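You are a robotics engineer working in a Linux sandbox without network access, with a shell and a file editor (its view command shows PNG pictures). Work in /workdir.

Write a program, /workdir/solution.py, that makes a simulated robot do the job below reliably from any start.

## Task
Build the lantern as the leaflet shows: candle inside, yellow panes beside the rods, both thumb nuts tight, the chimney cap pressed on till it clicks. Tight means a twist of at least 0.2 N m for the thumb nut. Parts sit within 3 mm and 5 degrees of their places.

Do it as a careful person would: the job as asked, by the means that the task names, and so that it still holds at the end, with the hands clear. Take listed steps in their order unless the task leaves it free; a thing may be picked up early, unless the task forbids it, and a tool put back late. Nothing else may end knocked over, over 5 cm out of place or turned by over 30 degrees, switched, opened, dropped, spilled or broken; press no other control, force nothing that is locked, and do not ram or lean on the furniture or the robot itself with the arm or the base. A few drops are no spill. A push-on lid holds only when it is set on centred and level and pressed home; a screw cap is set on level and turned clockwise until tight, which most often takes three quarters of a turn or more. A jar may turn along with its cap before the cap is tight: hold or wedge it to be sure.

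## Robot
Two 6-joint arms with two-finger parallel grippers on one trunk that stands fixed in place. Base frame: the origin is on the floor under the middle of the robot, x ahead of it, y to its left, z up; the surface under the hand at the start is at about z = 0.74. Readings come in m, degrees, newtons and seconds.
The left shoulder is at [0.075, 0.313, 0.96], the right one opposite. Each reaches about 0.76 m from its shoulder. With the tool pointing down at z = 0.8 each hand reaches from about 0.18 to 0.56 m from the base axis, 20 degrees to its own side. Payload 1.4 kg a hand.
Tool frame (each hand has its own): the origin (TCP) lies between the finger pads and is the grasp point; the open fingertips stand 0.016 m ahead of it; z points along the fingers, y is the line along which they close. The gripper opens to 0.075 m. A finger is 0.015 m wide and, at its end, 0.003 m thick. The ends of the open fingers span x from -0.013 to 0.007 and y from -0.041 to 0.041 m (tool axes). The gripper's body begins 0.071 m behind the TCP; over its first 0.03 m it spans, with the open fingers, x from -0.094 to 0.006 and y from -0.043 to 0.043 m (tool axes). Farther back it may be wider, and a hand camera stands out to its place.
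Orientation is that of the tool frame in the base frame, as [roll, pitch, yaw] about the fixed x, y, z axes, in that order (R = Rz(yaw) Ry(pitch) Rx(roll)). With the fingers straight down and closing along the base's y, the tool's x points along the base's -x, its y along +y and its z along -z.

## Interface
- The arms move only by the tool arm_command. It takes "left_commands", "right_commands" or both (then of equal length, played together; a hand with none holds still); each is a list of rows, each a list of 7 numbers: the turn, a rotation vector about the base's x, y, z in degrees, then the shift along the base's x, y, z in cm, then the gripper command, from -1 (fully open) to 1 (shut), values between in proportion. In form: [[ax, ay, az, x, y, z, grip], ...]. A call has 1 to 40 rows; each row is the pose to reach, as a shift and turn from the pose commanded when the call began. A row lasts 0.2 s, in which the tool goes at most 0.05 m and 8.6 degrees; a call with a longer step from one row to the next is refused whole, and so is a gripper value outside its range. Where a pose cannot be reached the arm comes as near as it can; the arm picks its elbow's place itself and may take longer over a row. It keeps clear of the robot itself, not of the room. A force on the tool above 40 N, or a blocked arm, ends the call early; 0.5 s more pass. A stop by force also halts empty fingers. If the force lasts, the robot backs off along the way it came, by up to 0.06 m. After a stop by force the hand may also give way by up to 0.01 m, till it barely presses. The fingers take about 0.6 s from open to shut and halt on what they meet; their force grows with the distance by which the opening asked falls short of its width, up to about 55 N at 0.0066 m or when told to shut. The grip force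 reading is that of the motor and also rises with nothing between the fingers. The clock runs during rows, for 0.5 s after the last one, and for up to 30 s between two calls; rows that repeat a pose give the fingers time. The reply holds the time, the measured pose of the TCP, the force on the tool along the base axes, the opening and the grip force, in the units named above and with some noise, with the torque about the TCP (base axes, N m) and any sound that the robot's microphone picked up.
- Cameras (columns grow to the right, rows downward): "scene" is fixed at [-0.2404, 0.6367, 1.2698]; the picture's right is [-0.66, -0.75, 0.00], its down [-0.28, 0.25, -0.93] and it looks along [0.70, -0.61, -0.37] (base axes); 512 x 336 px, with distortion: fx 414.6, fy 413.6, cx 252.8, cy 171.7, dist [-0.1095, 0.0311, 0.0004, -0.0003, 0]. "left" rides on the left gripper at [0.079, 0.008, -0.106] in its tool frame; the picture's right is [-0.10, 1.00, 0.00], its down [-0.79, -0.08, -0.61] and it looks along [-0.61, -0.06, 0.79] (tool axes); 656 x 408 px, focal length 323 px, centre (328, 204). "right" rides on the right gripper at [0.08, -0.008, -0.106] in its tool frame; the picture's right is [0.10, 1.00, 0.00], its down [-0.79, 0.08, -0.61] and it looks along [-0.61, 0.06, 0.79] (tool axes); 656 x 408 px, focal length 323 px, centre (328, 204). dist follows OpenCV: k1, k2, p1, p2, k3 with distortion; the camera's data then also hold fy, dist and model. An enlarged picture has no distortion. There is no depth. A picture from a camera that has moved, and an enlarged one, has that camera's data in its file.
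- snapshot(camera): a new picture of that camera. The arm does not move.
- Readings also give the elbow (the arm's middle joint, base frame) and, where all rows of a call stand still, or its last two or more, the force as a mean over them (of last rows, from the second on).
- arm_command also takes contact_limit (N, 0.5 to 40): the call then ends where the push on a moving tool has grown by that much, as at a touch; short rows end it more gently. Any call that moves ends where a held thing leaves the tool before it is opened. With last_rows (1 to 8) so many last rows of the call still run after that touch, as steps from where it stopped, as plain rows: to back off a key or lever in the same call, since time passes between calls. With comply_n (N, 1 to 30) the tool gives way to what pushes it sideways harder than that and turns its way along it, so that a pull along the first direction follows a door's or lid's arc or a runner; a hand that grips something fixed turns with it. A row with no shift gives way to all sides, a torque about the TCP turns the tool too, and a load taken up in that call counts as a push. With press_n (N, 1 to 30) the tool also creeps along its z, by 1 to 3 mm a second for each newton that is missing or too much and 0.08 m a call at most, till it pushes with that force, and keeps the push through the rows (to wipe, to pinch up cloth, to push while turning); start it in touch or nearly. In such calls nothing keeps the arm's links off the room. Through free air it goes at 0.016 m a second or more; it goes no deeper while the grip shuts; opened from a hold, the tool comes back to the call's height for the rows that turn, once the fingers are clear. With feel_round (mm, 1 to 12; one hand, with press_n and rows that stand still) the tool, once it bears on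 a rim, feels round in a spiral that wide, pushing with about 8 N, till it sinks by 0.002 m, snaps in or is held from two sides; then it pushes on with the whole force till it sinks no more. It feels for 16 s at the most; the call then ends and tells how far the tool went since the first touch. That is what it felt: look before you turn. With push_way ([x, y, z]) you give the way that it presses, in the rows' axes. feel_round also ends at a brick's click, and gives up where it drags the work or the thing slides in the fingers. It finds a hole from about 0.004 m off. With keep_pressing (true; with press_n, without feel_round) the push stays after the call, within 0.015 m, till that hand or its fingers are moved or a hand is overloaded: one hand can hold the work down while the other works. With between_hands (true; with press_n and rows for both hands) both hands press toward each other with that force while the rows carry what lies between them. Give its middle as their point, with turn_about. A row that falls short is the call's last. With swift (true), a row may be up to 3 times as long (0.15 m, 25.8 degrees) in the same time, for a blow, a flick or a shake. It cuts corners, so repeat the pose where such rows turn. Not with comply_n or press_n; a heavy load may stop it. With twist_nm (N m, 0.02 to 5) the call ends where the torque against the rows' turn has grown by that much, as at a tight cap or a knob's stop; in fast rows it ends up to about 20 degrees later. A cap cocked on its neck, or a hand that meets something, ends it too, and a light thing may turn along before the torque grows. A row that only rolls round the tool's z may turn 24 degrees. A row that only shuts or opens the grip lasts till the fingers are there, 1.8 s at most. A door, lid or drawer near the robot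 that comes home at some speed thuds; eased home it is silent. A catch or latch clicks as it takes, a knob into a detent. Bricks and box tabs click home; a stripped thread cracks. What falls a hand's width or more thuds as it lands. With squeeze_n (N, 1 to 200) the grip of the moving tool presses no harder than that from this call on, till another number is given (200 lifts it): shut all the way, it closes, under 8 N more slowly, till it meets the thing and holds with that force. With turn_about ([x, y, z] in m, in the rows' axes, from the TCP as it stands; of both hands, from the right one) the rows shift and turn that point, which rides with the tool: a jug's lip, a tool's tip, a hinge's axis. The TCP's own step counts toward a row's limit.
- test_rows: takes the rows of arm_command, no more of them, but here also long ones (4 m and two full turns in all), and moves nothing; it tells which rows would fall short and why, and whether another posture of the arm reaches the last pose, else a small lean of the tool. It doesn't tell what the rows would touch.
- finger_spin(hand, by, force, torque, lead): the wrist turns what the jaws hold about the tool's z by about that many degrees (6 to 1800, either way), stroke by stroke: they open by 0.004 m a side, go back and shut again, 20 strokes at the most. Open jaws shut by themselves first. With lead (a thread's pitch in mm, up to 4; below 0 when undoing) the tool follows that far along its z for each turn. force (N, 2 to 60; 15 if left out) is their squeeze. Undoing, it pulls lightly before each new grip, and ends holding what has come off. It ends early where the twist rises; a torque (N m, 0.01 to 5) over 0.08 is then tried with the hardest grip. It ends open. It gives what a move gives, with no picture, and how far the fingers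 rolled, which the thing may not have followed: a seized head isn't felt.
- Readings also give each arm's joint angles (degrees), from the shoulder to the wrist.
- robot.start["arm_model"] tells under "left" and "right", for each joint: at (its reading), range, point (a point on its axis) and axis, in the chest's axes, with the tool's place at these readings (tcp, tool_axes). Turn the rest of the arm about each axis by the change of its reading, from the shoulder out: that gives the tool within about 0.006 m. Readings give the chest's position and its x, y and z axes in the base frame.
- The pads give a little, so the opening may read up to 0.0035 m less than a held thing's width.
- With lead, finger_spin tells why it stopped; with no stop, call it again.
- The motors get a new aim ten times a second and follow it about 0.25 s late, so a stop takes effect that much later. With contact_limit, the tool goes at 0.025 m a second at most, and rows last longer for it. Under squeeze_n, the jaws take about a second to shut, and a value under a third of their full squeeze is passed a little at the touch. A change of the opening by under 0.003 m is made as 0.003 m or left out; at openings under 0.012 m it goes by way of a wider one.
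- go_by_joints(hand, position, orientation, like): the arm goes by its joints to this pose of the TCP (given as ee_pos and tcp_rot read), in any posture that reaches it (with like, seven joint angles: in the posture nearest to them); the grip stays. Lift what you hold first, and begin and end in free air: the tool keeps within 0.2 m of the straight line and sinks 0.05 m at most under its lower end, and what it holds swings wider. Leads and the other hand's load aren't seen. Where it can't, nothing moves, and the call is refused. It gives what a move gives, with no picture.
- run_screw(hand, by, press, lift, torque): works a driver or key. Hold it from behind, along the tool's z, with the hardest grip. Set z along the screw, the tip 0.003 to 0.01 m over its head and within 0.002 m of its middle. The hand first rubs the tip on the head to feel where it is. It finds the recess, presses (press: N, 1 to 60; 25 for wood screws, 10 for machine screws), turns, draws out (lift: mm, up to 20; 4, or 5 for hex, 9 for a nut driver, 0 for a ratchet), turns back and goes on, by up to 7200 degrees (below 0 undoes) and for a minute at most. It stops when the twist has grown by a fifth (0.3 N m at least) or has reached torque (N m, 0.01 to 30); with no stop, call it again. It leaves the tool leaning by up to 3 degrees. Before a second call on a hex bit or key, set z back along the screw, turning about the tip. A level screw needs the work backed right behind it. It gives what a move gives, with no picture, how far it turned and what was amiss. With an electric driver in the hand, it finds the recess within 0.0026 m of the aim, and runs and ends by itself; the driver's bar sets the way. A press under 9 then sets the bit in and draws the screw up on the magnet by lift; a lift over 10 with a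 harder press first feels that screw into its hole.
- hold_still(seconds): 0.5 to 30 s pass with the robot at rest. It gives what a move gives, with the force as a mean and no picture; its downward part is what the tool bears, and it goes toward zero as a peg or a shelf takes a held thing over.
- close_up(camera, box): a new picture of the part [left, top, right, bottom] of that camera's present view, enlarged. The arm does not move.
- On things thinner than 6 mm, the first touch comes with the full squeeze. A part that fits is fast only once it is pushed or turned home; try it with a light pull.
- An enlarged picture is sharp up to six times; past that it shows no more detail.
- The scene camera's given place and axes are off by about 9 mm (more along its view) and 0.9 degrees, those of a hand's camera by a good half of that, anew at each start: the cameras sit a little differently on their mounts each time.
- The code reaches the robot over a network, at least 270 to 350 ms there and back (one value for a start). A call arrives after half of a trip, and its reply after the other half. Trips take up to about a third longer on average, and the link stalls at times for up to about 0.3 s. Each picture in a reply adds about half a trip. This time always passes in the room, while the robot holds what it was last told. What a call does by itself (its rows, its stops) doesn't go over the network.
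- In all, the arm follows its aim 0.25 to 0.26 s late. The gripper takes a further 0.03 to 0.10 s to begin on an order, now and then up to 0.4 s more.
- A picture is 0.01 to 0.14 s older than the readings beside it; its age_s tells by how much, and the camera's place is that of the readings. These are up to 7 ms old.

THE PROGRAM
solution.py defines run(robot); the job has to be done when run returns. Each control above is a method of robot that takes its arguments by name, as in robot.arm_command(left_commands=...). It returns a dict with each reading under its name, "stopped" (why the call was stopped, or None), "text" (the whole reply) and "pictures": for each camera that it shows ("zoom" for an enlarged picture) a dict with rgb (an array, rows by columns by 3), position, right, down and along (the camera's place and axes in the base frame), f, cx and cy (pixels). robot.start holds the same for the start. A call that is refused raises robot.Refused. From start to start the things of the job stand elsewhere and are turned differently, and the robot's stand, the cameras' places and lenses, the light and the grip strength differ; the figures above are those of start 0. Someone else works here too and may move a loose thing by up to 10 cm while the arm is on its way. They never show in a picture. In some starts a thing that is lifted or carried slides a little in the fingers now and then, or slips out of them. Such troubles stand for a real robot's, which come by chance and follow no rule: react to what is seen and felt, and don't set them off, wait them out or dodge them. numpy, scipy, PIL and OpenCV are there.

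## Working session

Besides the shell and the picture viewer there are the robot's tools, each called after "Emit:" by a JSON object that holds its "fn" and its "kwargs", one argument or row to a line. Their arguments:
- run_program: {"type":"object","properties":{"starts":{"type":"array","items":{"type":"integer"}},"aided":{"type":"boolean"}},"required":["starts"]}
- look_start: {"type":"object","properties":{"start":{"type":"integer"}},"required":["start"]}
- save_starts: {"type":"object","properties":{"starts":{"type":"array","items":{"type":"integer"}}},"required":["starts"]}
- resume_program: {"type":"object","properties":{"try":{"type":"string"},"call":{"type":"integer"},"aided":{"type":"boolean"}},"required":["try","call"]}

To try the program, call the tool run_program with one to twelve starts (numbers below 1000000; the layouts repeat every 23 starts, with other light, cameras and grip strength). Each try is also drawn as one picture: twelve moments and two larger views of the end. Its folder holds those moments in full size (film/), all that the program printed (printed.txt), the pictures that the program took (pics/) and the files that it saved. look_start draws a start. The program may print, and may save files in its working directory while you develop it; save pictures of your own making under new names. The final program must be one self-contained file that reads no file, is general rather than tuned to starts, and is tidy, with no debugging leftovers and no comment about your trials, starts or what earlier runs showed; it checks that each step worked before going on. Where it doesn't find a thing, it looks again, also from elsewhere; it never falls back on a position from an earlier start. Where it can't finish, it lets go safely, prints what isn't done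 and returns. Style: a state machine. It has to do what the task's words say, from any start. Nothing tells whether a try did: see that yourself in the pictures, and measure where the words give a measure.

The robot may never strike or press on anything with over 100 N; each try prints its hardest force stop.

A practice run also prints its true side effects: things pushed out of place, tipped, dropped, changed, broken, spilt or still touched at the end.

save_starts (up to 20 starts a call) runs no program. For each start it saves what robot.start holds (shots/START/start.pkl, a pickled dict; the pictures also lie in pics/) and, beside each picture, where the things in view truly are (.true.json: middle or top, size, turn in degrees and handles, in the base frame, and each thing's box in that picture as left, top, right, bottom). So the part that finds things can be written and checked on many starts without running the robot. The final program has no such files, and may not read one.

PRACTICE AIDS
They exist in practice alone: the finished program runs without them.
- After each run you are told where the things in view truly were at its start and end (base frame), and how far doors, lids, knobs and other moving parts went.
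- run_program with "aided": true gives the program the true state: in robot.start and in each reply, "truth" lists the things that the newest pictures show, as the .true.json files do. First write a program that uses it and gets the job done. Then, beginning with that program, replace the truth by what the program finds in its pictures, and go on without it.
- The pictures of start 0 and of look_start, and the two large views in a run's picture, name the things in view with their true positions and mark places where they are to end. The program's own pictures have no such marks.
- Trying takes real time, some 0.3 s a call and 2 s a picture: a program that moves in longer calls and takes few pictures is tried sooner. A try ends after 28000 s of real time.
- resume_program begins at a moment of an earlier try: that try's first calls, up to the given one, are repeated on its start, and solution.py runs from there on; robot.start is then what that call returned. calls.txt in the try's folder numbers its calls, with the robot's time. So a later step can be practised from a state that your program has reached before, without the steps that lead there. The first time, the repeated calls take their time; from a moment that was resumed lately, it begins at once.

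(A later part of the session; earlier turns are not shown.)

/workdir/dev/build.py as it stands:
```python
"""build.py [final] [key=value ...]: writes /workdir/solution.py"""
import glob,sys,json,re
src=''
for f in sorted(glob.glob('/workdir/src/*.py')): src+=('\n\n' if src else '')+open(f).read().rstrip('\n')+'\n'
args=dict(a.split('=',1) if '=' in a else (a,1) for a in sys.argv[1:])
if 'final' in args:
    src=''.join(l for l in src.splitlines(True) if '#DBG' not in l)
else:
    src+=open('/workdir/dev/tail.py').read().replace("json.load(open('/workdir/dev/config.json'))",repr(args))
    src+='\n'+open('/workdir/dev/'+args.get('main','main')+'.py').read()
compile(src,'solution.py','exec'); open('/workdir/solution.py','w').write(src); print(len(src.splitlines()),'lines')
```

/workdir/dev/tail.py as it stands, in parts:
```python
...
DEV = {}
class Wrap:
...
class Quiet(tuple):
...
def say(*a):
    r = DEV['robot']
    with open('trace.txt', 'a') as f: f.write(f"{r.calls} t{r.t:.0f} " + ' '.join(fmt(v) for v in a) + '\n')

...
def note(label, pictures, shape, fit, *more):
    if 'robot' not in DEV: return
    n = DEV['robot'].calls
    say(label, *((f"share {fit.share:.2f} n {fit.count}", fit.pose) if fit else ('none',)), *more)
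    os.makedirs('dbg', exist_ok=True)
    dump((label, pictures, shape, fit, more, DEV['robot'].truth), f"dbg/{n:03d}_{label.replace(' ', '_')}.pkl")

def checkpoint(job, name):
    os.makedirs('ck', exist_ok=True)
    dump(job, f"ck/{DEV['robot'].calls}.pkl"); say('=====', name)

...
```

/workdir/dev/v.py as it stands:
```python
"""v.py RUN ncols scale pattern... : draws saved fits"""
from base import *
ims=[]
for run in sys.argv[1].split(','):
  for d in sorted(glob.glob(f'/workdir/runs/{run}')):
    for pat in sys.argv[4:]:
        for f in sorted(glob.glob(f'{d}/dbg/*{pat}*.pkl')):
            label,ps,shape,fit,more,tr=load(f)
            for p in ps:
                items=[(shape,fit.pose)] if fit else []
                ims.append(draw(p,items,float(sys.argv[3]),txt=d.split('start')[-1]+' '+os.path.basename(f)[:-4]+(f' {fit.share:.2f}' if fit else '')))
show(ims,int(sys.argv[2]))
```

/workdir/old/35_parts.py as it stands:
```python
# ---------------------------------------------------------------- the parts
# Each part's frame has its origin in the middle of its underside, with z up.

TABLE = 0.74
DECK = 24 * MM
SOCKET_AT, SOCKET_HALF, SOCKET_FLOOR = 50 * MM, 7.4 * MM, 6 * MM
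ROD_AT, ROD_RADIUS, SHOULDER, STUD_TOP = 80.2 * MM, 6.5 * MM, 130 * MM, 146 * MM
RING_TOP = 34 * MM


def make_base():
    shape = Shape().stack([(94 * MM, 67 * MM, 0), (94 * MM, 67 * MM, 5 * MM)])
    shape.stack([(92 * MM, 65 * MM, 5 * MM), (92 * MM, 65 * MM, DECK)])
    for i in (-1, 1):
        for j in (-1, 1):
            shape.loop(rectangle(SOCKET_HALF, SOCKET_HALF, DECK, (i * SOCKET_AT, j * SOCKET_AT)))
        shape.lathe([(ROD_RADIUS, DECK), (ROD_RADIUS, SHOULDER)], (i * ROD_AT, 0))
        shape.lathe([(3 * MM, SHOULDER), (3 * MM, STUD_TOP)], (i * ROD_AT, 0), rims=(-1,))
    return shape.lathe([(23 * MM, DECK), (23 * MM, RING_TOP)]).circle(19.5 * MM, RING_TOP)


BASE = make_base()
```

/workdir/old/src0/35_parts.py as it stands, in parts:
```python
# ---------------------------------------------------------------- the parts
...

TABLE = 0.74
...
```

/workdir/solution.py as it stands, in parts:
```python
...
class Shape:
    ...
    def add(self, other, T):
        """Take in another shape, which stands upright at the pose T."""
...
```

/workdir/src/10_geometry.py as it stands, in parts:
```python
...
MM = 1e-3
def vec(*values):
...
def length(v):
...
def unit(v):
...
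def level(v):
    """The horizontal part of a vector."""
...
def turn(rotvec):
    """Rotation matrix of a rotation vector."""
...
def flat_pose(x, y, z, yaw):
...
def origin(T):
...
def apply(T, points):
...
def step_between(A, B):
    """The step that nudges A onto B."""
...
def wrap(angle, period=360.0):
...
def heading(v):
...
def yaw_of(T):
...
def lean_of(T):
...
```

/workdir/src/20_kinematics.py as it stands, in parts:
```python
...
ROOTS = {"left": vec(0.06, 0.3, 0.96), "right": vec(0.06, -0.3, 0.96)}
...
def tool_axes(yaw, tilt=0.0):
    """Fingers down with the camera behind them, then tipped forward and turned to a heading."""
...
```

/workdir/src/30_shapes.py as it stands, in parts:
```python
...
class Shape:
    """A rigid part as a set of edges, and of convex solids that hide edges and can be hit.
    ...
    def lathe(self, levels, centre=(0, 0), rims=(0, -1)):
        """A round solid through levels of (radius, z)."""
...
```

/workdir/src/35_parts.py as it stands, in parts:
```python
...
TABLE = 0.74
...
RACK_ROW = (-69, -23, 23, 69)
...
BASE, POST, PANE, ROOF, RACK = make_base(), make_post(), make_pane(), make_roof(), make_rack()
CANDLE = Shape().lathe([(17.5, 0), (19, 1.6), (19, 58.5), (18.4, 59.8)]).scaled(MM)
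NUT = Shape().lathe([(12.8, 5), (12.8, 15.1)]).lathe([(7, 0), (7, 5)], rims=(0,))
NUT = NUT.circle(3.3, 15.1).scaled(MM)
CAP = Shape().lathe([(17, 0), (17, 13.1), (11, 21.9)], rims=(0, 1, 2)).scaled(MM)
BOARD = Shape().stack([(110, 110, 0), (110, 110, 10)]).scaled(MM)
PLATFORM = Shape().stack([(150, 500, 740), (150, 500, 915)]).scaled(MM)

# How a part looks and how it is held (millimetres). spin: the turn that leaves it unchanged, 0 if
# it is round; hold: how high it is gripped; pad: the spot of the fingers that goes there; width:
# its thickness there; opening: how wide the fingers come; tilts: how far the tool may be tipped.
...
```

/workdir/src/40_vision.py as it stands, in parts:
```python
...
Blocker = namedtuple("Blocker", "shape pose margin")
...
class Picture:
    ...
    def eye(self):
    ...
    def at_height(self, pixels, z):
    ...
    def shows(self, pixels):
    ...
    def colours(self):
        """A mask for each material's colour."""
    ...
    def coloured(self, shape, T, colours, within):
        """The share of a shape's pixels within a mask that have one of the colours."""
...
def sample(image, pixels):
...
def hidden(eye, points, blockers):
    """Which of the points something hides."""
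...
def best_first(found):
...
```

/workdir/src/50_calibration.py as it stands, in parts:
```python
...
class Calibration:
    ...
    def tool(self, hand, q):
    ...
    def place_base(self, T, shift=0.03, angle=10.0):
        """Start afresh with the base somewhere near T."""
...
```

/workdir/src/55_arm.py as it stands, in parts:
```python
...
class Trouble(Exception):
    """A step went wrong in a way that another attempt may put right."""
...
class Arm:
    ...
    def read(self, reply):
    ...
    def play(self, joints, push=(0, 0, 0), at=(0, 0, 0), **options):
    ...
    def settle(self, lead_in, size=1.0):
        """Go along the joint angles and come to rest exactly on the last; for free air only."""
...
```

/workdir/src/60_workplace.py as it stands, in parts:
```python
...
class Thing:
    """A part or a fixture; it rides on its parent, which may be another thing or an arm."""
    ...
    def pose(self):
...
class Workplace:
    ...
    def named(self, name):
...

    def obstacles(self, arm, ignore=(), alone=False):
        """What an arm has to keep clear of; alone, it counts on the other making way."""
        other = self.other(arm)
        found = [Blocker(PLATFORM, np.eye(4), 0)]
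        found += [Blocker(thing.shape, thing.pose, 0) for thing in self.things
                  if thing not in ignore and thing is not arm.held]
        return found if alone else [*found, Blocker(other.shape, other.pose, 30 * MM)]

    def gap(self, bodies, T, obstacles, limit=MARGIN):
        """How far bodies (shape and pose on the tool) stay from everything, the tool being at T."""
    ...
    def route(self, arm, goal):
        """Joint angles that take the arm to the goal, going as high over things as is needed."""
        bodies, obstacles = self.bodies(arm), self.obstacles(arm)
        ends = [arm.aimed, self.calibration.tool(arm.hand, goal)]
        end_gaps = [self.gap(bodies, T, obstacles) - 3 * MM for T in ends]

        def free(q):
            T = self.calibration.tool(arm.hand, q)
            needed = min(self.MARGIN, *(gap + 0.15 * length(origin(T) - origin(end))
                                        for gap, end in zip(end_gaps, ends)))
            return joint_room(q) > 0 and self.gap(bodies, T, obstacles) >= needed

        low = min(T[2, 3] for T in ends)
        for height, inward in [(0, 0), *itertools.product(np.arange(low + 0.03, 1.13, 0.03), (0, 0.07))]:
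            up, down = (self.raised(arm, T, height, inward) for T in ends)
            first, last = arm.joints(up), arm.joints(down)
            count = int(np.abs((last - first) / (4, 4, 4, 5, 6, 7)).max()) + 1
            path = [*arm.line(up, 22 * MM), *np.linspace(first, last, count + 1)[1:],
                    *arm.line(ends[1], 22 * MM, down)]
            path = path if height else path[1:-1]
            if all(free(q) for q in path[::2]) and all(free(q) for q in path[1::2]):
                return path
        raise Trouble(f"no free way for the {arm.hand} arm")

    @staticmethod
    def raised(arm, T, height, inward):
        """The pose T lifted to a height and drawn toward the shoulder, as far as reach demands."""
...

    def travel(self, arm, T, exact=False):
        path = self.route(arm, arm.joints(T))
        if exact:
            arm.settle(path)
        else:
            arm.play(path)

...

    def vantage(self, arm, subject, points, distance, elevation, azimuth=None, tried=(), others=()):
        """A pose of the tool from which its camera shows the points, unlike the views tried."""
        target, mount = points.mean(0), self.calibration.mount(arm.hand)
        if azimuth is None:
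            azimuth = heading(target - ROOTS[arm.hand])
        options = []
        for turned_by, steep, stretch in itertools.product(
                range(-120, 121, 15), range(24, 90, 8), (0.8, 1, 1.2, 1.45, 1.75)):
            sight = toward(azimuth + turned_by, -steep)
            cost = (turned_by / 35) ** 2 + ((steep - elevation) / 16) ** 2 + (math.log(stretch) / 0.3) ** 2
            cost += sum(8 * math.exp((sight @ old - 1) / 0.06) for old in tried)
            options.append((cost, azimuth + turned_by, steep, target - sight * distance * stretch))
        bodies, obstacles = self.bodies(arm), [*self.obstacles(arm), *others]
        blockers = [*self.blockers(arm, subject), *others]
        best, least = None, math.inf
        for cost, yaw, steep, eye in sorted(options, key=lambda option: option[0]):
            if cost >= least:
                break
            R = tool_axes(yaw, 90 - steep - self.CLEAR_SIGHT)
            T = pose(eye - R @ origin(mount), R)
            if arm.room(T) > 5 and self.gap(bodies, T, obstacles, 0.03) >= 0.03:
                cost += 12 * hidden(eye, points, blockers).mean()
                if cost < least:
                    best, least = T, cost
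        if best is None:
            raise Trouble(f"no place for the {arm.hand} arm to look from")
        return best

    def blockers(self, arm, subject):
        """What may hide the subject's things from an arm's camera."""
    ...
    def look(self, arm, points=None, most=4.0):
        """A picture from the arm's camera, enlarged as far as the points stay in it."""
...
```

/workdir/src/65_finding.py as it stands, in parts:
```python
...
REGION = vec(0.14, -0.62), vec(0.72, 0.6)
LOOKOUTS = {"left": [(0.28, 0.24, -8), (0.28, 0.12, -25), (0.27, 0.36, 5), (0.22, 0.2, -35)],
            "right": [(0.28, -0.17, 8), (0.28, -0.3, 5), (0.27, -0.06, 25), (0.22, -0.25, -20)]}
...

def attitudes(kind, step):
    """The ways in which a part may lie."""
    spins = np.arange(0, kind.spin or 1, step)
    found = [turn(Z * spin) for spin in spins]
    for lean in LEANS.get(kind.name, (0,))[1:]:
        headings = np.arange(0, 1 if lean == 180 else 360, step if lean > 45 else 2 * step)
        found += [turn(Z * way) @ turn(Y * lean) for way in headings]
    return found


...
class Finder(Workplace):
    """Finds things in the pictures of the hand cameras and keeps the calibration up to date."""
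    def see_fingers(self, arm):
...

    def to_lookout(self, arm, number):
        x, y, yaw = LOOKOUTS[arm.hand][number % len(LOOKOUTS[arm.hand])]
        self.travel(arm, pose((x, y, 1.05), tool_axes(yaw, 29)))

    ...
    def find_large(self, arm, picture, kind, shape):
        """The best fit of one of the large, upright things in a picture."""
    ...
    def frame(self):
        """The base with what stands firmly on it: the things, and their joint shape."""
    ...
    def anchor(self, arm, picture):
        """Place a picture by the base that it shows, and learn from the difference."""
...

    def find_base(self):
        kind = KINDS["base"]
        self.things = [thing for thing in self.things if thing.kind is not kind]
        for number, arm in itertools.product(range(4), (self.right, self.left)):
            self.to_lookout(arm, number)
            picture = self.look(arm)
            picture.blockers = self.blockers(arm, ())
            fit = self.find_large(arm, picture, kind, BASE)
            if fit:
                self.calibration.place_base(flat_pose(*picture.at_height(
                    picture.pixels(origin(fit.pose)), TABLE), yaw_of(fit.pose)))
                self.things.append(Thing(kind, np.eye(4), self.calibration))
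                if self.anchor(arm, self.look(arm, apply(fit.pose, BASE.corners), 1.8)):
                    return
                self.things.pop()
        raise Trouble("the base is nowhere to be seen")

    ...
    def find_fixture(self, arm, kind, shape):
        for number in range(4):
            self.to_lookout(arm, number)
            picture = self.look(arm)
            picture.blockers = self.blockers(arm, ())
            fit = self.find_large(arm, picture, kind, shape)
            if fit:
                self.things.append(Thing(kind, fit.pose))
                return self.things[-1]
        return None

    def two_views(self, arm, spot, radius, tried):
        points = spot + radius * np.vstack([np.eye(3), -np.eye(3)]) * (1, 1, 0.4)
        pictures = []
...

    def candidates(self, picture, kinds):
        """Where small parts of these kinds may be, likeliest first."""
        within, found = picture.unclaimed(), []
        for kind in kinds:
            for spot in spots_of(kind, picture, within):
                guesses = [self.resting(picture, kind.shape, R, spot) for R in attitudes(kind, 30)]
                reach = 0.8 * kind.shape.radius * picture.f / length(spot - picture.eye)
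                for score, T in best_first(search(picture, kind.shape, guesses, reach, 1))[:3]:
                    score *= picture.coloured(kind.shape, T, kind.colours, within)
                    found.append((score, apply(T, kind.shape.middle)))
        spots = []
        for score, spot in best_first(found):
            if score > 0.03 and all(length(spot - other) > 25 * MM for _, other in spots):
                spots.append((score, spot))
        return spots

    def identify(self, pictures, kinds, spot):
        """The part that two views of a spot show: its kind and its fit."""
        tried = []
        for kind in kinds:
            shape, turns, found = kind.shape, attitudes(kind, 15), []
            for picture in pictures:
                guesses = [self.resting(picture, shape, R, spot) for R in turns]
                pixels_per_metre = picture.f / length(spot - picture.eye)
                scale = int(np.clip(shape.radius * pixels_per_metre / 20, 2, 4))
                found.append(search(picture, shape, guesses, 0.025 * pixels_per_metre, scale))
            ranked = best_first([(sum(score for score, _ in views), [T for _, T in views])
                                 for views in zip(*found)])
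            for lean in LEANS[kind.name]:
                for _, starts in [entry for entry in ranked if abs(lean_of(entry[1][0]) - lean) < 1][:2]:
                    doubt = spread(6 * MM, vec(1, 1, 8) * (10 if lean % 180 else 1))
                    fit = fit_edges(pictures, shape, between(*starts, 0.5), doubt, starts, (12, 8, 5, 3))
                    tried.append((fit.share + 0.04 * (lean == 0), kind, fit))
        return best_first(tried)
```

```bash
cd /workdir; python3 - <<'E'
s=open('src/35_parts.py').read()
a=s.index('\n# How a part looks')
s=s[:a]+'''
# How a thing looks and how it is held. spin: the turn that leaves it as it was, 0 if it is round;
# leans: the angles at which it may come to rest; weight in newtons; hold: the point by which it is
# gripped; sides: the turn between the ways to grip it there; width: its thickness there; depth:
# how far along the fingers that point comes to lie (these in millimetres).
Kind = namedtuple("Kind", "name shape colours spin leans weight hold sides width depth")
KINDS = {row[0]: Kind(*row) for row in (
    ("base", BASE, ("green",), 180, (0,), 0, (0, 0, 32), 10, 46, 12.5),
    ("rack", RACK, ("wood", "brass", "red"), 360, (0,), 0, (-50, -66, 25), 180, 28, 7),
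    ("board", BOARD, ("wood",), 90, (0,), 0, None, None, None, None),
    ("candle", CANDLE, ("white", "grey"), 0, (0, 70, 90), 0.6, (0, 0, 40), 15, 38, 6),
    ("post", POST, ("brass",), 90, (0, 90), 1.4, (0, 0, 110), 90, 14, 5),
    ("red pane", PANE, ("red",), 180, (0,), 0.7, (0, 0, 94), 180, 3, 5),
    ("yellow pane", PANE, ("brass",), 180, (0,), 0.7, (0, 0, 94), 180, 3, 5),
    ("roof", ROOF, ("green",), 180, (0,), 1.7, (0, 0, 41), 10, 30, 8),
    ("nut", NUT, ("brass",), 0, (0, 22, 52, 90, 180), 0.4, (0, 0, 10), 15, 25, 10),
    ("cap", CAP, ("brass",), 0, (0, 20, 35, 90, 180), 0.5, (0, 0, 8), 15, 34, 11))}
'''
s=s.replace('CAP = Shape().lathe([(17, 0), (17, 13.1), (11, 21.9)], rims=(0, 1, 2))','CAP = Shape(smooth=True).lathe([(17, 0), (17, 12.6), (10.6, 21.6), (1, 24)], rims=(0, 1, 2))')
open('src/35_parts.py','w').write(s)

s=open('src/60_workplace.py').read()
a=s.index('    def obstacles'); b=s.index('    def gap')
s=s[:a]+'''    def obstacles(self, *ignored):
        return [Blocker(PLATFORM, np.eye(4), 0),
                *(Blocker(thing.shape, thing.pose, 0) for thing in self.things if thing not in ignored)]

    def other_hand(self, arm):
        other = self.other(arm)
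        return Blocker(other.shape, other.pose, 30 * MM)

'''+s[b:]
s=s.replace('''        """Joint angles that take the arm to the goal, going as high over things as is needed."""
        bodies, obstacles = self.bodies(arm), self.obstacles(arm)
        ends = [arm.aimed, self.calibration.tool(arm.hand, goal)]
        end_gaps = [self.gap(bodies, T, obstacles) - 3 * MM for T in ends]
''','''        """Joint angles that take the tool to the goal, as high over things as is needed."""
        bodies, obstacles = self.bodies(arm), [*self.obstacles(arm.held), self.other_hand(arm)]
        ends = [arm.aimed, goal]
        end_gaps = [self.gap(bodies, T, obstacles) - 3 * MM for T in ends]
        if end_gaps[1] < -3 * MM:
            return None
''').replace('self.gap(bodies, T, obstacles) >= needed','self.gap(bodies, T, obstacles) > needed - 0.1 * MM')
s=s.replace('''        raise Trouble(f"no free way for the {arm.hand} arm")

    @staticmethod
    def raised''','''        return None

    @staticmethod
    def raised''')
a=s.index('    def travel'); b=s.index('    def vantage')
s=s[:a]+'''    def travel(self, arm, T, exact=False, ask_way=True):
        path = self.route(arm, T)
        if path is None and ask_way:
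            self.park(self.other(arm))
            path = self.route(arm, T)
        if path is None:
            raise Trouble(f"no free way for the {arm.hand} arm")
        if exact:
            arm.settle(path)
        else:
            arm.play(path)

    def park(self, arm):
        T = pose((0.29, ROOTS[arm.hand][1], 1.04), tool_axes(0, 20))
        if length(origin(T) - origin(arm.aimed)) > 20 * MM:
            self.travel(arm, T, ask_way=False)

'''+s[b:]
s=s.replace('bodies, obstacles = self.bodies(arm), [*self.obstacles(arm), *others]','bodies, obstacles = self.bodies(arm), [*self.obstacles(arm.held), *others]')
s=s.replace('blockers = [*self.blockers(arm, subject), *others]','blockers = [*self.blockers(arm, subject)[1:], *(other._replace(margin=0) for other in others)]')
s=s.replace('self.gap(bodies, T, obstacles, 0.03) >= 0.03','self.gap(bodies, T, obstacles, 0.03) > 0.029')
open('src/60_workplace.py','w').write(s)

s=open('src/65_finding.py').read()
a=s.index('LOOKOUTS = '); b=s.index('def attitudes')
s=s[:a]+'''# Places from which a hand looks round: x, y, heading and tilt.
LOOKOUTS = {"left": [(0.28, 0.24, -8, 27), (0.29, 0.16, -20, 14), (0.29, 0.36, 5, 18), (0.24, 0.2, -30, 0)],
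            "right": [(0.28, -0.17, 5, 26), (0.3, -0.16, 5, 13), (0.3, -0.34, 0, 18), (0.24, -0.2, 30, 0)]}


'''+s[b:]
s=s.replace('LEANS.get(kind.name, (0,))[1:]','kind.leans[1:]').replace('LEANS[kind.name]','kind.leans')
s=s.replace('''        x, y, yaw = LOOKOUTS[arm.hand][number % len(LOOKOUTS[arm.hand])]
        self.travel(arm, pose((x, y, 1.05), tool_axes(yaw, 29)))''','''        """Go to a lookout and take a picture."""
        x, y, yaw, tilt = LOOKOUTS[arm.hand][number]
        T = pose((x, y, 1.0 + 0.002 * tilt), tool_axes(yaw, tilt))
        if length(step_between(arm.aimed, T) * (100, 100, 100, 1, 1, 1)) > 2:
            self.travel(arm, T)
        picture = self.look(arm)
        picture.blockers = self.blockers(arm, ())
        return picture''').replace('def to_lookout','def look_round')
a=s.index('    def find_base'); b=s.index('    def candidates')
s=s[:a]+'''    def lookouts(self, first):
        """Pictures from one lookout after the other, those of the given arm first."""
        for arm in (first, self.other(first)):
            for number in range(len(LOOKOUTS[arm.hand])):
                yield arm, self.look_round(arm, number)

    def forget(self, thing):
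        """Drop a thing and what rides on it from the known things; gives them all."""
        gone = [other for other in self.things if thing in (other, other.parent)]
        self.things = [other for other in self.things if other not in gone]
        return gone

    def find_base(self):
        if not self.named("base"):
            self.things.append(Thing(KINDS["base"], np.eye(4), self.calibration))
        base, shape = self.base, self.frame()[1]
        gone = self.forget(base)
        try:
            for arm, picture in self.lookouts(self.right):
                fit = self.find_large(arm, picture, base.kind, shape)
                if fit and fit.share > 0.75:
                    x, y, z = picture.at_height(picture.pixels(origin(fit.pose)), TABLE)
                    before = yaw_of(base.pose)
                    self.calibration.place_base(flat_pose(x, y, z, before + wrap(yaw_of(fit.pose) - before, 180)))
                    break
            else:
                raise Trouble("the base is nowhere to be seen")
        finally:
            self.things += gone
        self.anchor(arm, picture)

    def view_base(self, arm, swing_by, elevation):
        things, shape = self.frame()
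        points = apply(self.base.pose, shape.corners)
        azimuth = heading(self.base.centre - ROOTS[arm.hand]) + swing_by
        self.travel(arm, self.vantage(arm, things, points, 0.3, elevation, azimuth))
        return self.anchor(arm, self.look(arm, points, 2))

    def find_fixture(self, first, kind, shape):
        """The pose of a large thing, or None."""
        for arm, picture in self.lookouts(first):
            fit = self.find_large(arm, picture, kind, shape)
            if fit and fit.share > 0.75:
                return fit.pose
        return None

    def two_views(self, arm, spot, radius, tried):
        points = spot + radius * np.vstack([np.eye(3), -np.eye(3)]) * (0.4, 0.4, 0.1) + Z * 5 * MM
        pictures = []
        for elevation in (54, 36):
            self.travel(arm, self.vantage(arm, (), points, 0.24, elevation, tried=tried))
            picture = self.look(arm, spot + 2.5 * (points - spot), 3.5)
            picture.blockers = self.blockers(arm, ())
            pictures.append(picture)
            tried.append(unit(spot - picture.eye))
        return pictures

'''+s[b:]
s=s.replace('''        return spots

    def identify''','''        return [spot for _, spot in spots]

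    def identify''')
a=s.index('                    tried.append((fit.share + 0.04')
s=s[:a]+'''                    coloured = max(picture.coloured(shape, fit.pose, kind.colours, picture.clear > 0)
                                   for picture in pictures)
                    tried.append((fit.share * min(1, 2 * coloured) + 0.03 * (lean == 0), kind, fit))
        score, kind, fit = best_first(tried)[0]
        note(f"identify {kind.name}", pictures, kind.shape, fit, Quiet((spot,)), [(round(s, 2), k.name, round(lean_of(f.pose))) for s, k, f in best_first(tried)[:5]])  #DBG
        return score, kind, fit.pose

    def examine(self, spot, kinds):
        """Look closely at a spot; gives the part that lies there, or None."""
        arm, tried = min(self.arms, key=lambda a: length(spot - ROOTS[a.hand])), []
        for _ in range(2):
            pictures = self.two_views(arm, spot, max(kind.shape.radius for kind in kinds) + 15 * MM, tried)
            score, kind, T = self.identify(pictures, kinds, spot)
            if score > 0.76:
                return Thing(kind, squared(kind, wick_up(pictures, T) if kind.shape is CANDLE else T))
            if score < 0.6:
                break
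            spot = apply(T, kind.shape.middle)
        return None

    def find_small(self, wanted):
        """Look for parts, given as a list of names with one entry for each, till all are found."""
        wanted, examined = list(wanted), []
        for _, picture in self.lookouts(self.left if "post" in wanted else self.right):
            for colour in ("brass", "white", "red"):
                kinds = [KINDS[name] for name in sorted(set(wanted)) if KINDS[name].colours[0] == colour]
                count = sum(KINDS[name] in kinds for name in wanted)
                spots = [spot for spot in self.candidates(picture, kinds)
                         if sum(length(spot - old) < 20 * MM for old in examined) < 2]
                for spot in spots[:count]:
                    if any(length(spot - thing.centre) < 20 * MM for thing in self.things):
                        continue
                    examined.append(spot)
                    thing = self.examine(spot, kinds)
                    if thing and thing.kind.name in wanted and not any(
                            length(thing.centre - other.centre) < 12 * MM for other in self.things):
                        wanted.remove(thing.kind.name)
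                        self.things.append(thing)
                        say("found", thing.kind.name, thing.pose)  #DBG
            if not wanted:
                return
        raise Trouble(f"not to be seen: {', '.join(wanted)}")


def squared(kind, T):
    """The same pose of a round part, but with its y axis level."""
    axis = T[:3, 2]
    if kind.spin or abs(axis[2]) > 0.9999:
        return T
    across = unit(np.cross(Z, axis))
    return pose(origin(T), np.column_stack([np.cross(across, axis), across, axis]))


def wick_up(pictures, T):
    """Of a candle's two poses, end for end, the one in which the pictures show its wick."""
    def evidence(P):
        wick = apply(P, [(0, 0, z * MM) for z in np.linspace(60.5, 65, 6)])
        seen = []
        for picture in pictures:
            pixels = picture.pixels(wick)
            shown = picture.shows(pixels) & ~hidden(picture.eye, wick, [*picture.blockers, Blocker(CANDLE, P, 0)])
            if shown.sum() > 3:
                size = int(3 * MM * picture.f / length(wick[0] - picture.eye)) | 1
                light = picture.tones[:, :, 0]
                around = cv2.morphologyEx(light, cv2.MORPH_CLOSE, np.ones((size, size)))
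                thin = cv2.dilate(1 - (light + 0.01) / (around + 0.01), np.ones((size, size)))
                seen.append(np.median(sample(thin, pixels[shown][None])))
        return np.mean(seen) if seen else 0.3
    flipped = T @ pose(2 * CANDLE.middle, turn(Y * 180))
    say("wick", evidence(T), evidence(flipped), T)  #DBG
    return max(T, flipped, key=evidence)
'''
open('src/65_finding.py','w').write(s)
E
cat > dev/p1.py <<'E'
def run(robot):
    robot = DEV['robot'] = Wrap(robot); t0 = time.time()
    w = Finder(robot)
    try:
        for arm in w.arms: w.see_fingers(arm)
        w.park(w.left)
        w.find_base()
        for arm in (w.right, w.left):
            for sw, el in ((0, 50), (-40, 45), (40, 55), (0, 72)):
                w.view_base(arm, sw, el)
            w.park(arm)
        full = Shape().add(RACK, np.eye(4))
        for x in RACK_ROW: full.add(POST, pose(vec(x, -66, 10) * MM))
        rack = Thing(KINDS['rack'], w.find_fixture(w.left, KINDS['rack'], full)); w.things.append(rack)
        for x in RACK_ROW:
            w.things.append(Thing(KINDS['post'], pose(vec(x, -66, 10) * MM), rack))
            w.things.append(Thing(KINDS['red pane' if x > 0 else 'yellow pane'], flat_pose(x * MM, 40 * MM, 10 * MM, 90), rack))
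        for name in ('roof', 'board'):
            w.things.append(Thing(KINDS[name], w.find_fixture(w.right, KINDS[name], KINDS[name].shape)))
        w.find_small(['nut', 'nut', 'cap', 'candle'])
        checkpoint(w, 'surveyed')
    except Exception:
        import traceback; say(traceback.format_exc())
    print(' ' * 2500)
E
python3 dev/build.py main=p1
```

```text
1581 lines
```

Emit:
{"fn": "run_program", "kwargs": {
  "starts": [0,7,12,21],
  "aided": true
}}

```text
start 0: the program ran to its end; ended at 92 s after 45 calls; force stops 0; side effects: none; picture: runs/015_start0/film.png
truly, at the start (base frame, m): lantern base middle [0.486, 0.076, 0.813], turned -106.0 degrees; grooved post middle [0.591, 0.258, 0.812], turned -90.0 degrees; grooved post middle [0.545, 0.258, 0.812], turned -90.0 degrees; grooved post middle [0.499, 0.258, 0.812], turned -90.0 degrees; grooved post middle [0.453, 0.258, 0.812], turned -90.0 degrees; red glass pane middle [0.589, 0.364, 0.802], turned -90.0 degrees; red glass pane middle [0.543, 0.364, 0.802], turned -90.0 degrees; yellow glass pane middle [0.5, 0.364, 0.802], turned -90.0 degrees; yellow glass pane middle [0.454, 0.364, 0.802], turned -90.0 degrees; pillar candle middle [0.371, -0.104, 0.77], turned -67.0 degrees; lantern roof middle [0.603, -0.239, 0.781], turned -95.0 degrees; thumb nut middle [0.39, -0.193, 0.747], turned 150.0 degrees; thumb nut middle [0.491, -0.257, 0.757], turned 85.0 degrees; chimney cap middle [0.479, -0.353, 0.757], turned 7.0 degrees; teal t-shirt middle [0.503, 0.589, 0.772], its own corners (two of the hem, then the upper outer ends) [[0.424, 0.585, 0.741], [0.496, 0.593, 0.741], [0.552, 0.491, 0.741], [0.448, 0.666, 0.741]], the middle of its top edge [0.587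, 0.567, 0.745], 20% lying open; square parts board middle [0.568, -0.236, 0.745], turned -95.0 degrees
truly, at the end (base frame, m): lantern base middle [0.486, 0.076, 0.813], turned -106.0 degrees; grooved post middle [0.591, 0.258, 0.812], turned -90.0 degrees; grooved post middle [0.545, 0.258, 0.812], turned -90.0 degrees; grooved post middle [0.499, 0.258, 0.812], turned -90.0 degrees; grooved post middle [0.453, 0.258, 0.812], turned -90.0 degrees; red glass pane middle [0.589, 0.364, 0.802], turned -90.0 degrees; red glass pane middle [0.543, 0.364, 0.802], turned -90.0 degrees; yellow glass pane middle [0.5, 0.364, 0.802], turned -90.0 degrees; yellow glass pane middle [0.454, 0.364, 0.802], turned -90.0 degrees; pillar candle middle [0.371, -0.104, 0.77], turned -67.0 degrees; lantern roof middle [0.603, -0.239, 0.781], turned -95.0 degrees; thumb nut middle [0.39, -0.193, 0.747], turned 150.0 degrees; thumb nut middle [0.491, -0.257, 0.757], turned 85.0 degrees; chimney cap middle [0.479, -0.353, 0.757], turned 7.0 degrees; square parts board middle [0.568, -0.236, 0.745], turned -95.0 degrees; pane stand middle [0.522, 0.324, 0.757], turned -90.0 degrees

start 7: the program ran to its end; ended at 92 s after 45 calls; force stops 0; side effects: none; picture: runs/015_start7/film.png
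truly, at the start (base frame, m): lantern base middle [0.485, 0.052, 0.813], turned -76.0 degrees; grooved post middle [0.617, 0.247, 0.812], turned -86.0 degrees; grooved post middle [0.571, 0.244, 0.812], turned -86.0 degrees; grooved post middle [0.525, 0.241, 0.812], turned -86.0 degrees; grooved post middle [0.479, 0.238, 0.812], turned -86.0 degrees; red glass pane middle [0.608, 0.353, 0.802], turned -86.0 degrees; red glass pane middle [0.562, 0.35, 0.802], turned -86.0 degrees; yellow glass pane middle [0.519, 0.347, 0.802], turned -86.0 degrees; yellow glass pane middle [0.474, 0.344, 0.802], turned -86.0 degrees; pillar candle middle [0.584, -0.063, 0.759], turned 3.0 degrees; lantern roof middle [0.638, -0.214, 0.781], turned 4.0 degrees; thumb nut middle [0.411, -0.189, 0.747], turned 102.0 degrees; thumb nut middle [0.48, -0.237, 0.757], turned 89.0 degrees; chimney cap middle [0.457, -0.327, 0.759], turned -173.0 degrees; square parts board middle [0.555, -0.212, 0.745], turned -91.0 degrees; teal t-shirt middle [0.503, 0.589, 0.772], its own corners (two of the hem, then the upper outer ends) [[0.424, 0.585, 0.741], [0.496, 0.593, 0.741], [0.552, 0.491, 0.741], [0.448, 0.666, 0.741]], the middle of its top edge [0.587, 0.567, 0.745], 20% lying open
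truly, at the end (base frame, m): lantern base middle [0.485, 0.052, 0.813], turned -76.0 degrees; grooved post middle [0.617, 0.247, 0.812], turned -86.0 degrees; grooved post middle [0.571, 0.244, 0.812], turned -86.0 degrees; grooved post middle [0.525, 0.241, 0.812], turned -86.0 degrees; grooved post middle [0.479, 0.238, 0.812], turned -86.0 degrees; red glass pane middle [0.608, 0.353, 0.802], turned -86.0 degrees; red glass pane middle [0.562, 0.35, 0.802], turned -86.0 degrees; yellow glass pane middle [0.519, 0.347, 0.802], turned -86.0 degrees; yellow glass pane middle [0.474, 0.344, 0.802], turned -86.0 degrees; pillar candle middle [0.584, -0.063, 0.759], turned 3.0 degrees; lantern roof middle [0.638, -0.214, 0.781], turned 4.0 degrees; thumb nut middle [0.411, -0.189, 0.747], turned 102.0 degrees; thumb nut middle [0.48, -0.237, 0.757], turned 89.0 degrees; chimney cap middle [0.457, -0.327, 0.759], turned -173.0 degrees; square parts board middle [0.555, -0.212, 0.745], turned -91.0 degrees; lantern leaflet middle [0.794, 0.129, 0.873], turned -90.0 degrees

start 12: the program ran to its end; ended at 98 s after 45 calls; force stops 0; side effects: none; picture: runs/015_start12/film.png
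truly, at the start (base frame, m): lantern base middle [0.491, 0.025, 0.813], turned -77.0 degrees; grooved post middle [0.582, 0.187, 0.812], turned -93.0 degrees; grooved post middle [0.536, 0.189, 0.812], turned -93.0 degrees; grooved post middle [0.49, 0.191, 0.812], turned -93.0 degrees; grooved post middle [0.444, 0.193, 0.812], turned -93.0 degrees; red glass pane middle [0.585, 0.293, 0.802], turned -93.0 degrees; red glass pane middle [0.539, 0.295, 0.802], turned -93.0 degrees; yellow glass pane middle [0.496, 0.297, 0.802], turned -93.0 degrees; yellow glass pane middle [0.451, 0.299, 0.802], turned -93.0 degrees; pillar candle middle [0.478, -0.107, 0.759], turned -180.0 degrees; lantern roof middle [0.607, -0.308, 0.781], turned 80.0 degrees; thumb nut middle [0.438, -0.242, 0.752], turned -88.0 degrees; thumb nut middle [0.485, -0.287, 0.757], turned 90.0 degrees; chimney cap middle [0.45, -0.394, 0.752], turned 44.0 degrees; teal t-shirt middle [0.503, 0.539, 0.772], its own corners (two of the hem, then the upper outer ends) [[0.424, 0.535, 0.741], [0.496, 0.543, 0.741], [0.552, 0.441, 0.741], [0.448, 0.616, 0.741]], the middle of its top edge [0.587, 0.517, 0.745], 20% lying open; square parts board middle [0.56, -0.26, 0.745], turned -90.0 degrees
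truly, at the end (base frame, m): lantern base middle [0.491, 0.025, 0.813], turned -77.0 degrees; grooved post middle [0.582, 0.187, 0.812], turned -93.0 degrees; grooved post middle [0.536, 0.189, 0.812], turned -93.0 degrees; grooved post middle [0.49, 0.191, 0.812], turned -93.0 degrees; grooved post middle [0.444, 0.193, 0.812], turned -93.0 degrees; red glass pane middle [0.585, 0.293, 0.802], turned -93.0 degrees; red glass pane middle [0.539, 0.295, 0.802], turned -93.0 degrees; yellow glass pane middle [0.496, 0.297, 0.802], turned -93.0 degrees; yellow glass pane middle [0.451, 0.299, 0.802], turned -93.0 degrees; pillar candle middle [0.478, -0.107, 0.759], turned -180.0 degrees; lantern roof middle [0.607, -0.308, 0.781], turned 80.0 degrees; thumb nut middle [0.438, -0.242, 0.752], turned -88.0 degrees; thumb nut middle [0.485, -0.287, 0.757], turned 90.0 degrees; chimney cap middle [0.45, -0.394, 0.752], turned 44.0 degrees; square parts board middle [0.56, -0.26, 0.745], turned -90.0 degrees; pane stand middle [0.516, 0.256, 0.757], turned -93.0 degrees

start 21: the program ran to its end; ended at 117 s after 55 calls; force stops 0; side effects: none; picture: runs/015_start21/film.png
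truly, at the start (base frame, m): lantern base middle [0.507, -0.042, 0.813], turned -92.0 degrees; grooved post middle [0.593, 0.136, 0.812], turned -95.0 degrees; grooved post middle [0.547, 0.141, 0.812], turned -95.0 degrees; grooved post middle [0.501, 0.145, 0.812], turned -95.0 degrees; grooved post middle [0.456, 0.149, 0.812], turned -95.0 degrees; red glass pane middle [0.601, 0.242, 0.802], turned -95.0 degrees; red glass pane middle [0.555, 0.246, 0.802], turned -95.0 degrees; yellow glass pane middle [0.513, 0.25, 0.802], turned -95.0 degrees; yellow glass pane middle [0.467, 0.254, 0.802], turned -95.0 degrees; pillar candle middle [0.454, -0.162, 0.769], turned -14.0 degrees; lantern roof middle [0.64, -0.3, 0.781], turned 5.0 degrees; thumb nut middle [0.442, -0.278, 0.752], turned 0.0 degrees; thumb nut middle [0.485, -0.337, 0.757], turned 90.0 degrees; chimney cap middle [0.484, -0.436, 0.757], turned 40.0 degrees; square parts board middle [0.56, -0.31, 0.745], turned -90.0 degrees; teal t-shirt middle [0.503, 0.489, 0.772], its own corners (two of the hem, then the upper outer ends) [[0.424, 0.485, 0.741], [0.496, 0.493, 0.741], [0.552, 0.391, 0.741], [0.448, 0.566, 0.741]], the middle of its top edge [0.587, 0.466, 0.745], 20% lying open
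truly, at the end (base frame, m): lantern base middle [0.507, -0.042, 0.813], turned -92.0 degrees; grooved post middle [0.593, 0.136, 0.812], turned -95.0 degrees; grooved post middle [0.547, 0.141, 0.812], turned -95.0 degrees; grooved post middle [0.501, 0.145, 0.812], turned -95.0 degrees; grooved post middle [0.456, 0.149, 0.812], turned -95.0 degrees; red glass pane middle [0.601, 0.242, 0.802], turned -95.0 degrees; red glass pane middle [0.555, 0.246, 0.802], turned -95.0 degrees; yellow glass pane middle [0.513, 0.25, 0.802], turned -95.0 degrees; yellow glass pane middle [0.467, 0.254, 0.802], turned -95.0 degrees; pillar candle middle [0.454, -0.162, 0.769], turned -14.0 degrees; lantern roof middle [0.64, -0.3, 0.781], turned 5.0 degrees; thumb nut middle [0.442, -0.278, 0.752], turned 0.0 degrees; thumb nut middle [0.485, -0.337, 0.757], turned 90.0 degrees; chimney cap middle [0.484, -0.436, 0.757], turned 40.0 degrees; square parts board middle [0.56, -0.31, 0.745], turned -90.0 degrees; pane stand middle [0.53, 0.208, 0.757], turned -95.0 degrees
```

```bash
cd /workdir; for d in runs/015*; do echo $d; grep -v -e fingers -e large -e anchor $d/trace.txt | cut -c1-210; done; cd dev; python3 v.py '015*' 6 0.4 identify_ca
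```

```text
runs/015_start0
33 t66 identify nut share 0.95 n 262 [[ 384.  -193.8  741.7] yaw 0.0 lean 0.3]  [(0.98, 'nut', 0), (0.94, 'nut', 0), (0.7, 'nut', 180), (0.4, 'nut', 52), (0.34, 'nut', 31)]
33 t66 found nut [[ 384.  -193.8  741.7] yaw 0.0 lean 0.3]
37 t75 identify cap share 0.86 n 257 [[ 471.1 -352.2  751.4] yaw -88.8 lean 21.8]  [(0.86, 'cap', 22), (0.86, 'cap', 22), (0.67, 'cap', 30), (0.58, 'cap', 0), (0.57, 'cap', 92)]
37 t75 found cap [[ 471.1 -352.2  751.4] yaw -100.5 lean 21.8]
41 t83 identify nut share 0.97 n 264 [[ 485.1 -258.8  751. ] yaw -0.0 lean 0.5]  [(1.0, 'nut', 0), (0.97, 'nut', 1), (0.74, 'nut', 180), (0.51, 'nut', 30), (0.47, 'cap', 89)]
41 t83 found nut [[ 485.1 -258.8  751. ] yaw -0.0 lean 0.5]
45 t92 identify candle share 0.90 n 355 [[ 364.9 -103.8  740.3] yaw -1.3 lean 0.4]  [(0.93, 'candle', 0), (0.31, 'candle', 68), (0.14, 'candle', 85), (0.11, 'candle', 86), (0.1, 'candle', 74)]
45 t92 wick 0.7846354 0.3 [[ 364.9 -103.8  740.3] yaw -1.3 lean 0.4]
45 t92 found candle [[ 364.9 -103.8  740.3] yaw -1.3 lean 0.4]
45 t92 ===== surveyed
runs/015_start12
33 t68 identify cap share 0.84 n 254 [[ 451.1 -395.9  742.7] yaw -3.3 lean 0.2]  [(0.87, 'cap', 0), (0.65, 'cap', 15), (0.64, 'cap', 22), (0.55, 'cap', 86), (0.53, 'cap', 37)]
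33 t68 found cap [[ 451.1 -395.9  742.7] yaw -3.3 lean 0.2]
37 t75 identify nut share 0.92 n 259 [[ 446.7 -242.2  752.5] yaw -82.1 lean 90.2]  [(0.92, 'nut', 90), (0.7, 'nut', 90), (0.47, 'nut', 51), (0.43, 'nut', 25), (0.36, 'nut', 29)]
37 t75 found nut [[ 446.7 -242.2  752.5] yaw 2.2 lean 90.2]
41 t85 identify nut share 0.96 n 266 [[ 487.7 -288.3  749.4] yaw 0.0 lean 0.2]  [(0.99, 'nut', 0), (0.72, 'nut', 180), (0.5, 'nut', 22), (0.46, 'nut', 32), (0.46, 'nut', 43)]
41 t85 found nut [[ 487.7 -288.3  749.4] yaw 0.0 lean 0.2]
45 t97 identify candle share 0.90 n 377 [[ 480.2 -135.8  757.5] yaw 180.0 lean 90.0]  [(0.9, 'candle', 90), (0.86, 'candle', 90), (0.44, 'candle', 73), (0.27, 'candle', 1), (0.26, 'candle', 65)]
45 t97 wick 0.3 0.174745 [[ 480.2 -135.8  757.5] yaw 180.0 lean 90.0]
45 t97 found candle [[ 480.2 -135.8  757.5] yaw 90.1 lean 90.0]
45 t97 ===== surveyed
runs/015_start21
33 t65 identify nut share 0.96 n 267 [[ 504.4 -332.4  748.3] yaw -0.1 lean 0.5]  [(0.99, 'nut', 0), (0.7, 'nut', 180), (0.52, 'nut', 18), (0.47, 'nut', 53), (0.43, 'nut', 84)]
33 t65 found nut [[ 504.4 -332.4  748.3] yaw -0.1 lean 0.5]
37 t74 identify nut share 0.95 n 248 [[ 466.1 -273.1  747.1] yaw -175.1 lean 52.3]  [(0.95, 'nut', 52), (0.94, 'nut', 52), (0.52, 'nut', 0), (0.48, 'nut', 23), (0.47, 'nut', 180)]
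37 t74 found nut [[ 466.1 -273.1  747.1] yaw -179.6 lean 52.3]
41 t84 identify cap share 0.70 n 242 [[ 505.8 -428.8  742.2] yaw -129.7 lean 20.0]  [(0.7, 'cap', 20), (0.56, 'cap', 20), (0.53, 'cap', 0), (0.49, 'nut', 21), (0.48, 'cap', 180)]
45 t94 identify cap share 0.85 n 265 [[ 503.2 -428.   745.4] yaw -90.9 lean 19.7]  [(0.85, 'cap', 20), (0.55, 'nut', 0), (0.5, 'cap', 1), (0.49, 'cap', 31), (0.47, 'nut', 18)]
45 t94 found cap [[ 503.2 -428.   745.4] yaw -90.3 lean 19.7]
49 t103 identify candle share 0.37 n 334 [[ 753.8 -172.3  754.6] yaw 93.9 lean 86.4]  [(0.37, 'candle', 86), (0.31, 'candle', 68), (0.3, 'candle', 96), (0.25, 'candle', 1), (0.15, 'candle', 72)]
55 t116 identify candle share 0.95 n 343 [[ 472.4 -184.6  755.1] yaw 97.9 lean 63.0]  [(0.95, 'candle', 63), (0.37, 'candle', 91), (0.29, 'candle', 88), (0.29, 'candle', 2), (0.22, 'candle', 68)]
55 t116 wick 0.43854678 0.050107166 [[ 472.4 -184.6  755.1] yaw 97.9 lean 63.0]
55 t116 found candle [[ 472.4 -184.6  755.1] yaw 89.4 lean 63.0]
55 t116 ===== surveyed
runs/015_start7
33 t62 identify nut share 0.94 n 261 [[ 408.6 -187.8  740.2] yaw 0.0 lean 0.1]  [(0.97, 'nut', 0), (0.92, 'nut', 0), (0.7, 'nut', 180), (0.48, 'nut', 14), (0.44, 'nut', 58)]
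33 t62 found nut [[ 408.6 -187.8  740.2] yaw 0.0 lean 0.1]
37 t71 identify nut share 0.96 n 263 [[ 477.3 -235.3  750.2] yaw -0.0 lean 0.4]  [(0.99, 'nut', 0), (0.73, 'nut', 180), (0.48, 'nut', 27), (0.48, 'nut', 30), (0.46, 'nut', 55)]
37 t71 found nut [[ 477.3 -235.3  750.2] yaw -0.0 lean 0.4]
41 t79 identify cap share 0.87 n 257 [[ 454.  -321.1  751.9] yaw -122.3 lean 33.0]  [(0.87, 'cap', 33), (0.79, 'cap', 33), (0.69, 'cap', 27), (0.65, 'cap', 96), (0.62, 'cap', 0)]
41 t79 found cap [[ 454.  -321.1  751.9] yaw -97.8 lean 33.0]
45 t91 identify candle share 0.87 n 366 [[578.2 -30.1 759.3] yaw 11.3 lean 90.5]  [(0.87, 'candle', 91), (0.38, 'candle', 72), (0.35, 'candle', 89), (0.28, 'candle', 1), (0.27, 'candle', 71)]
45 t91 wick 0.21835192 0.3 [[578.2 -30.1 759.3] yaw 11.3 lean 90.5]
45 t91 found candle [[581.9 -89.8 758.8] yaw 93.6 lean 89.5]
45 t91 ===== surveyed
```

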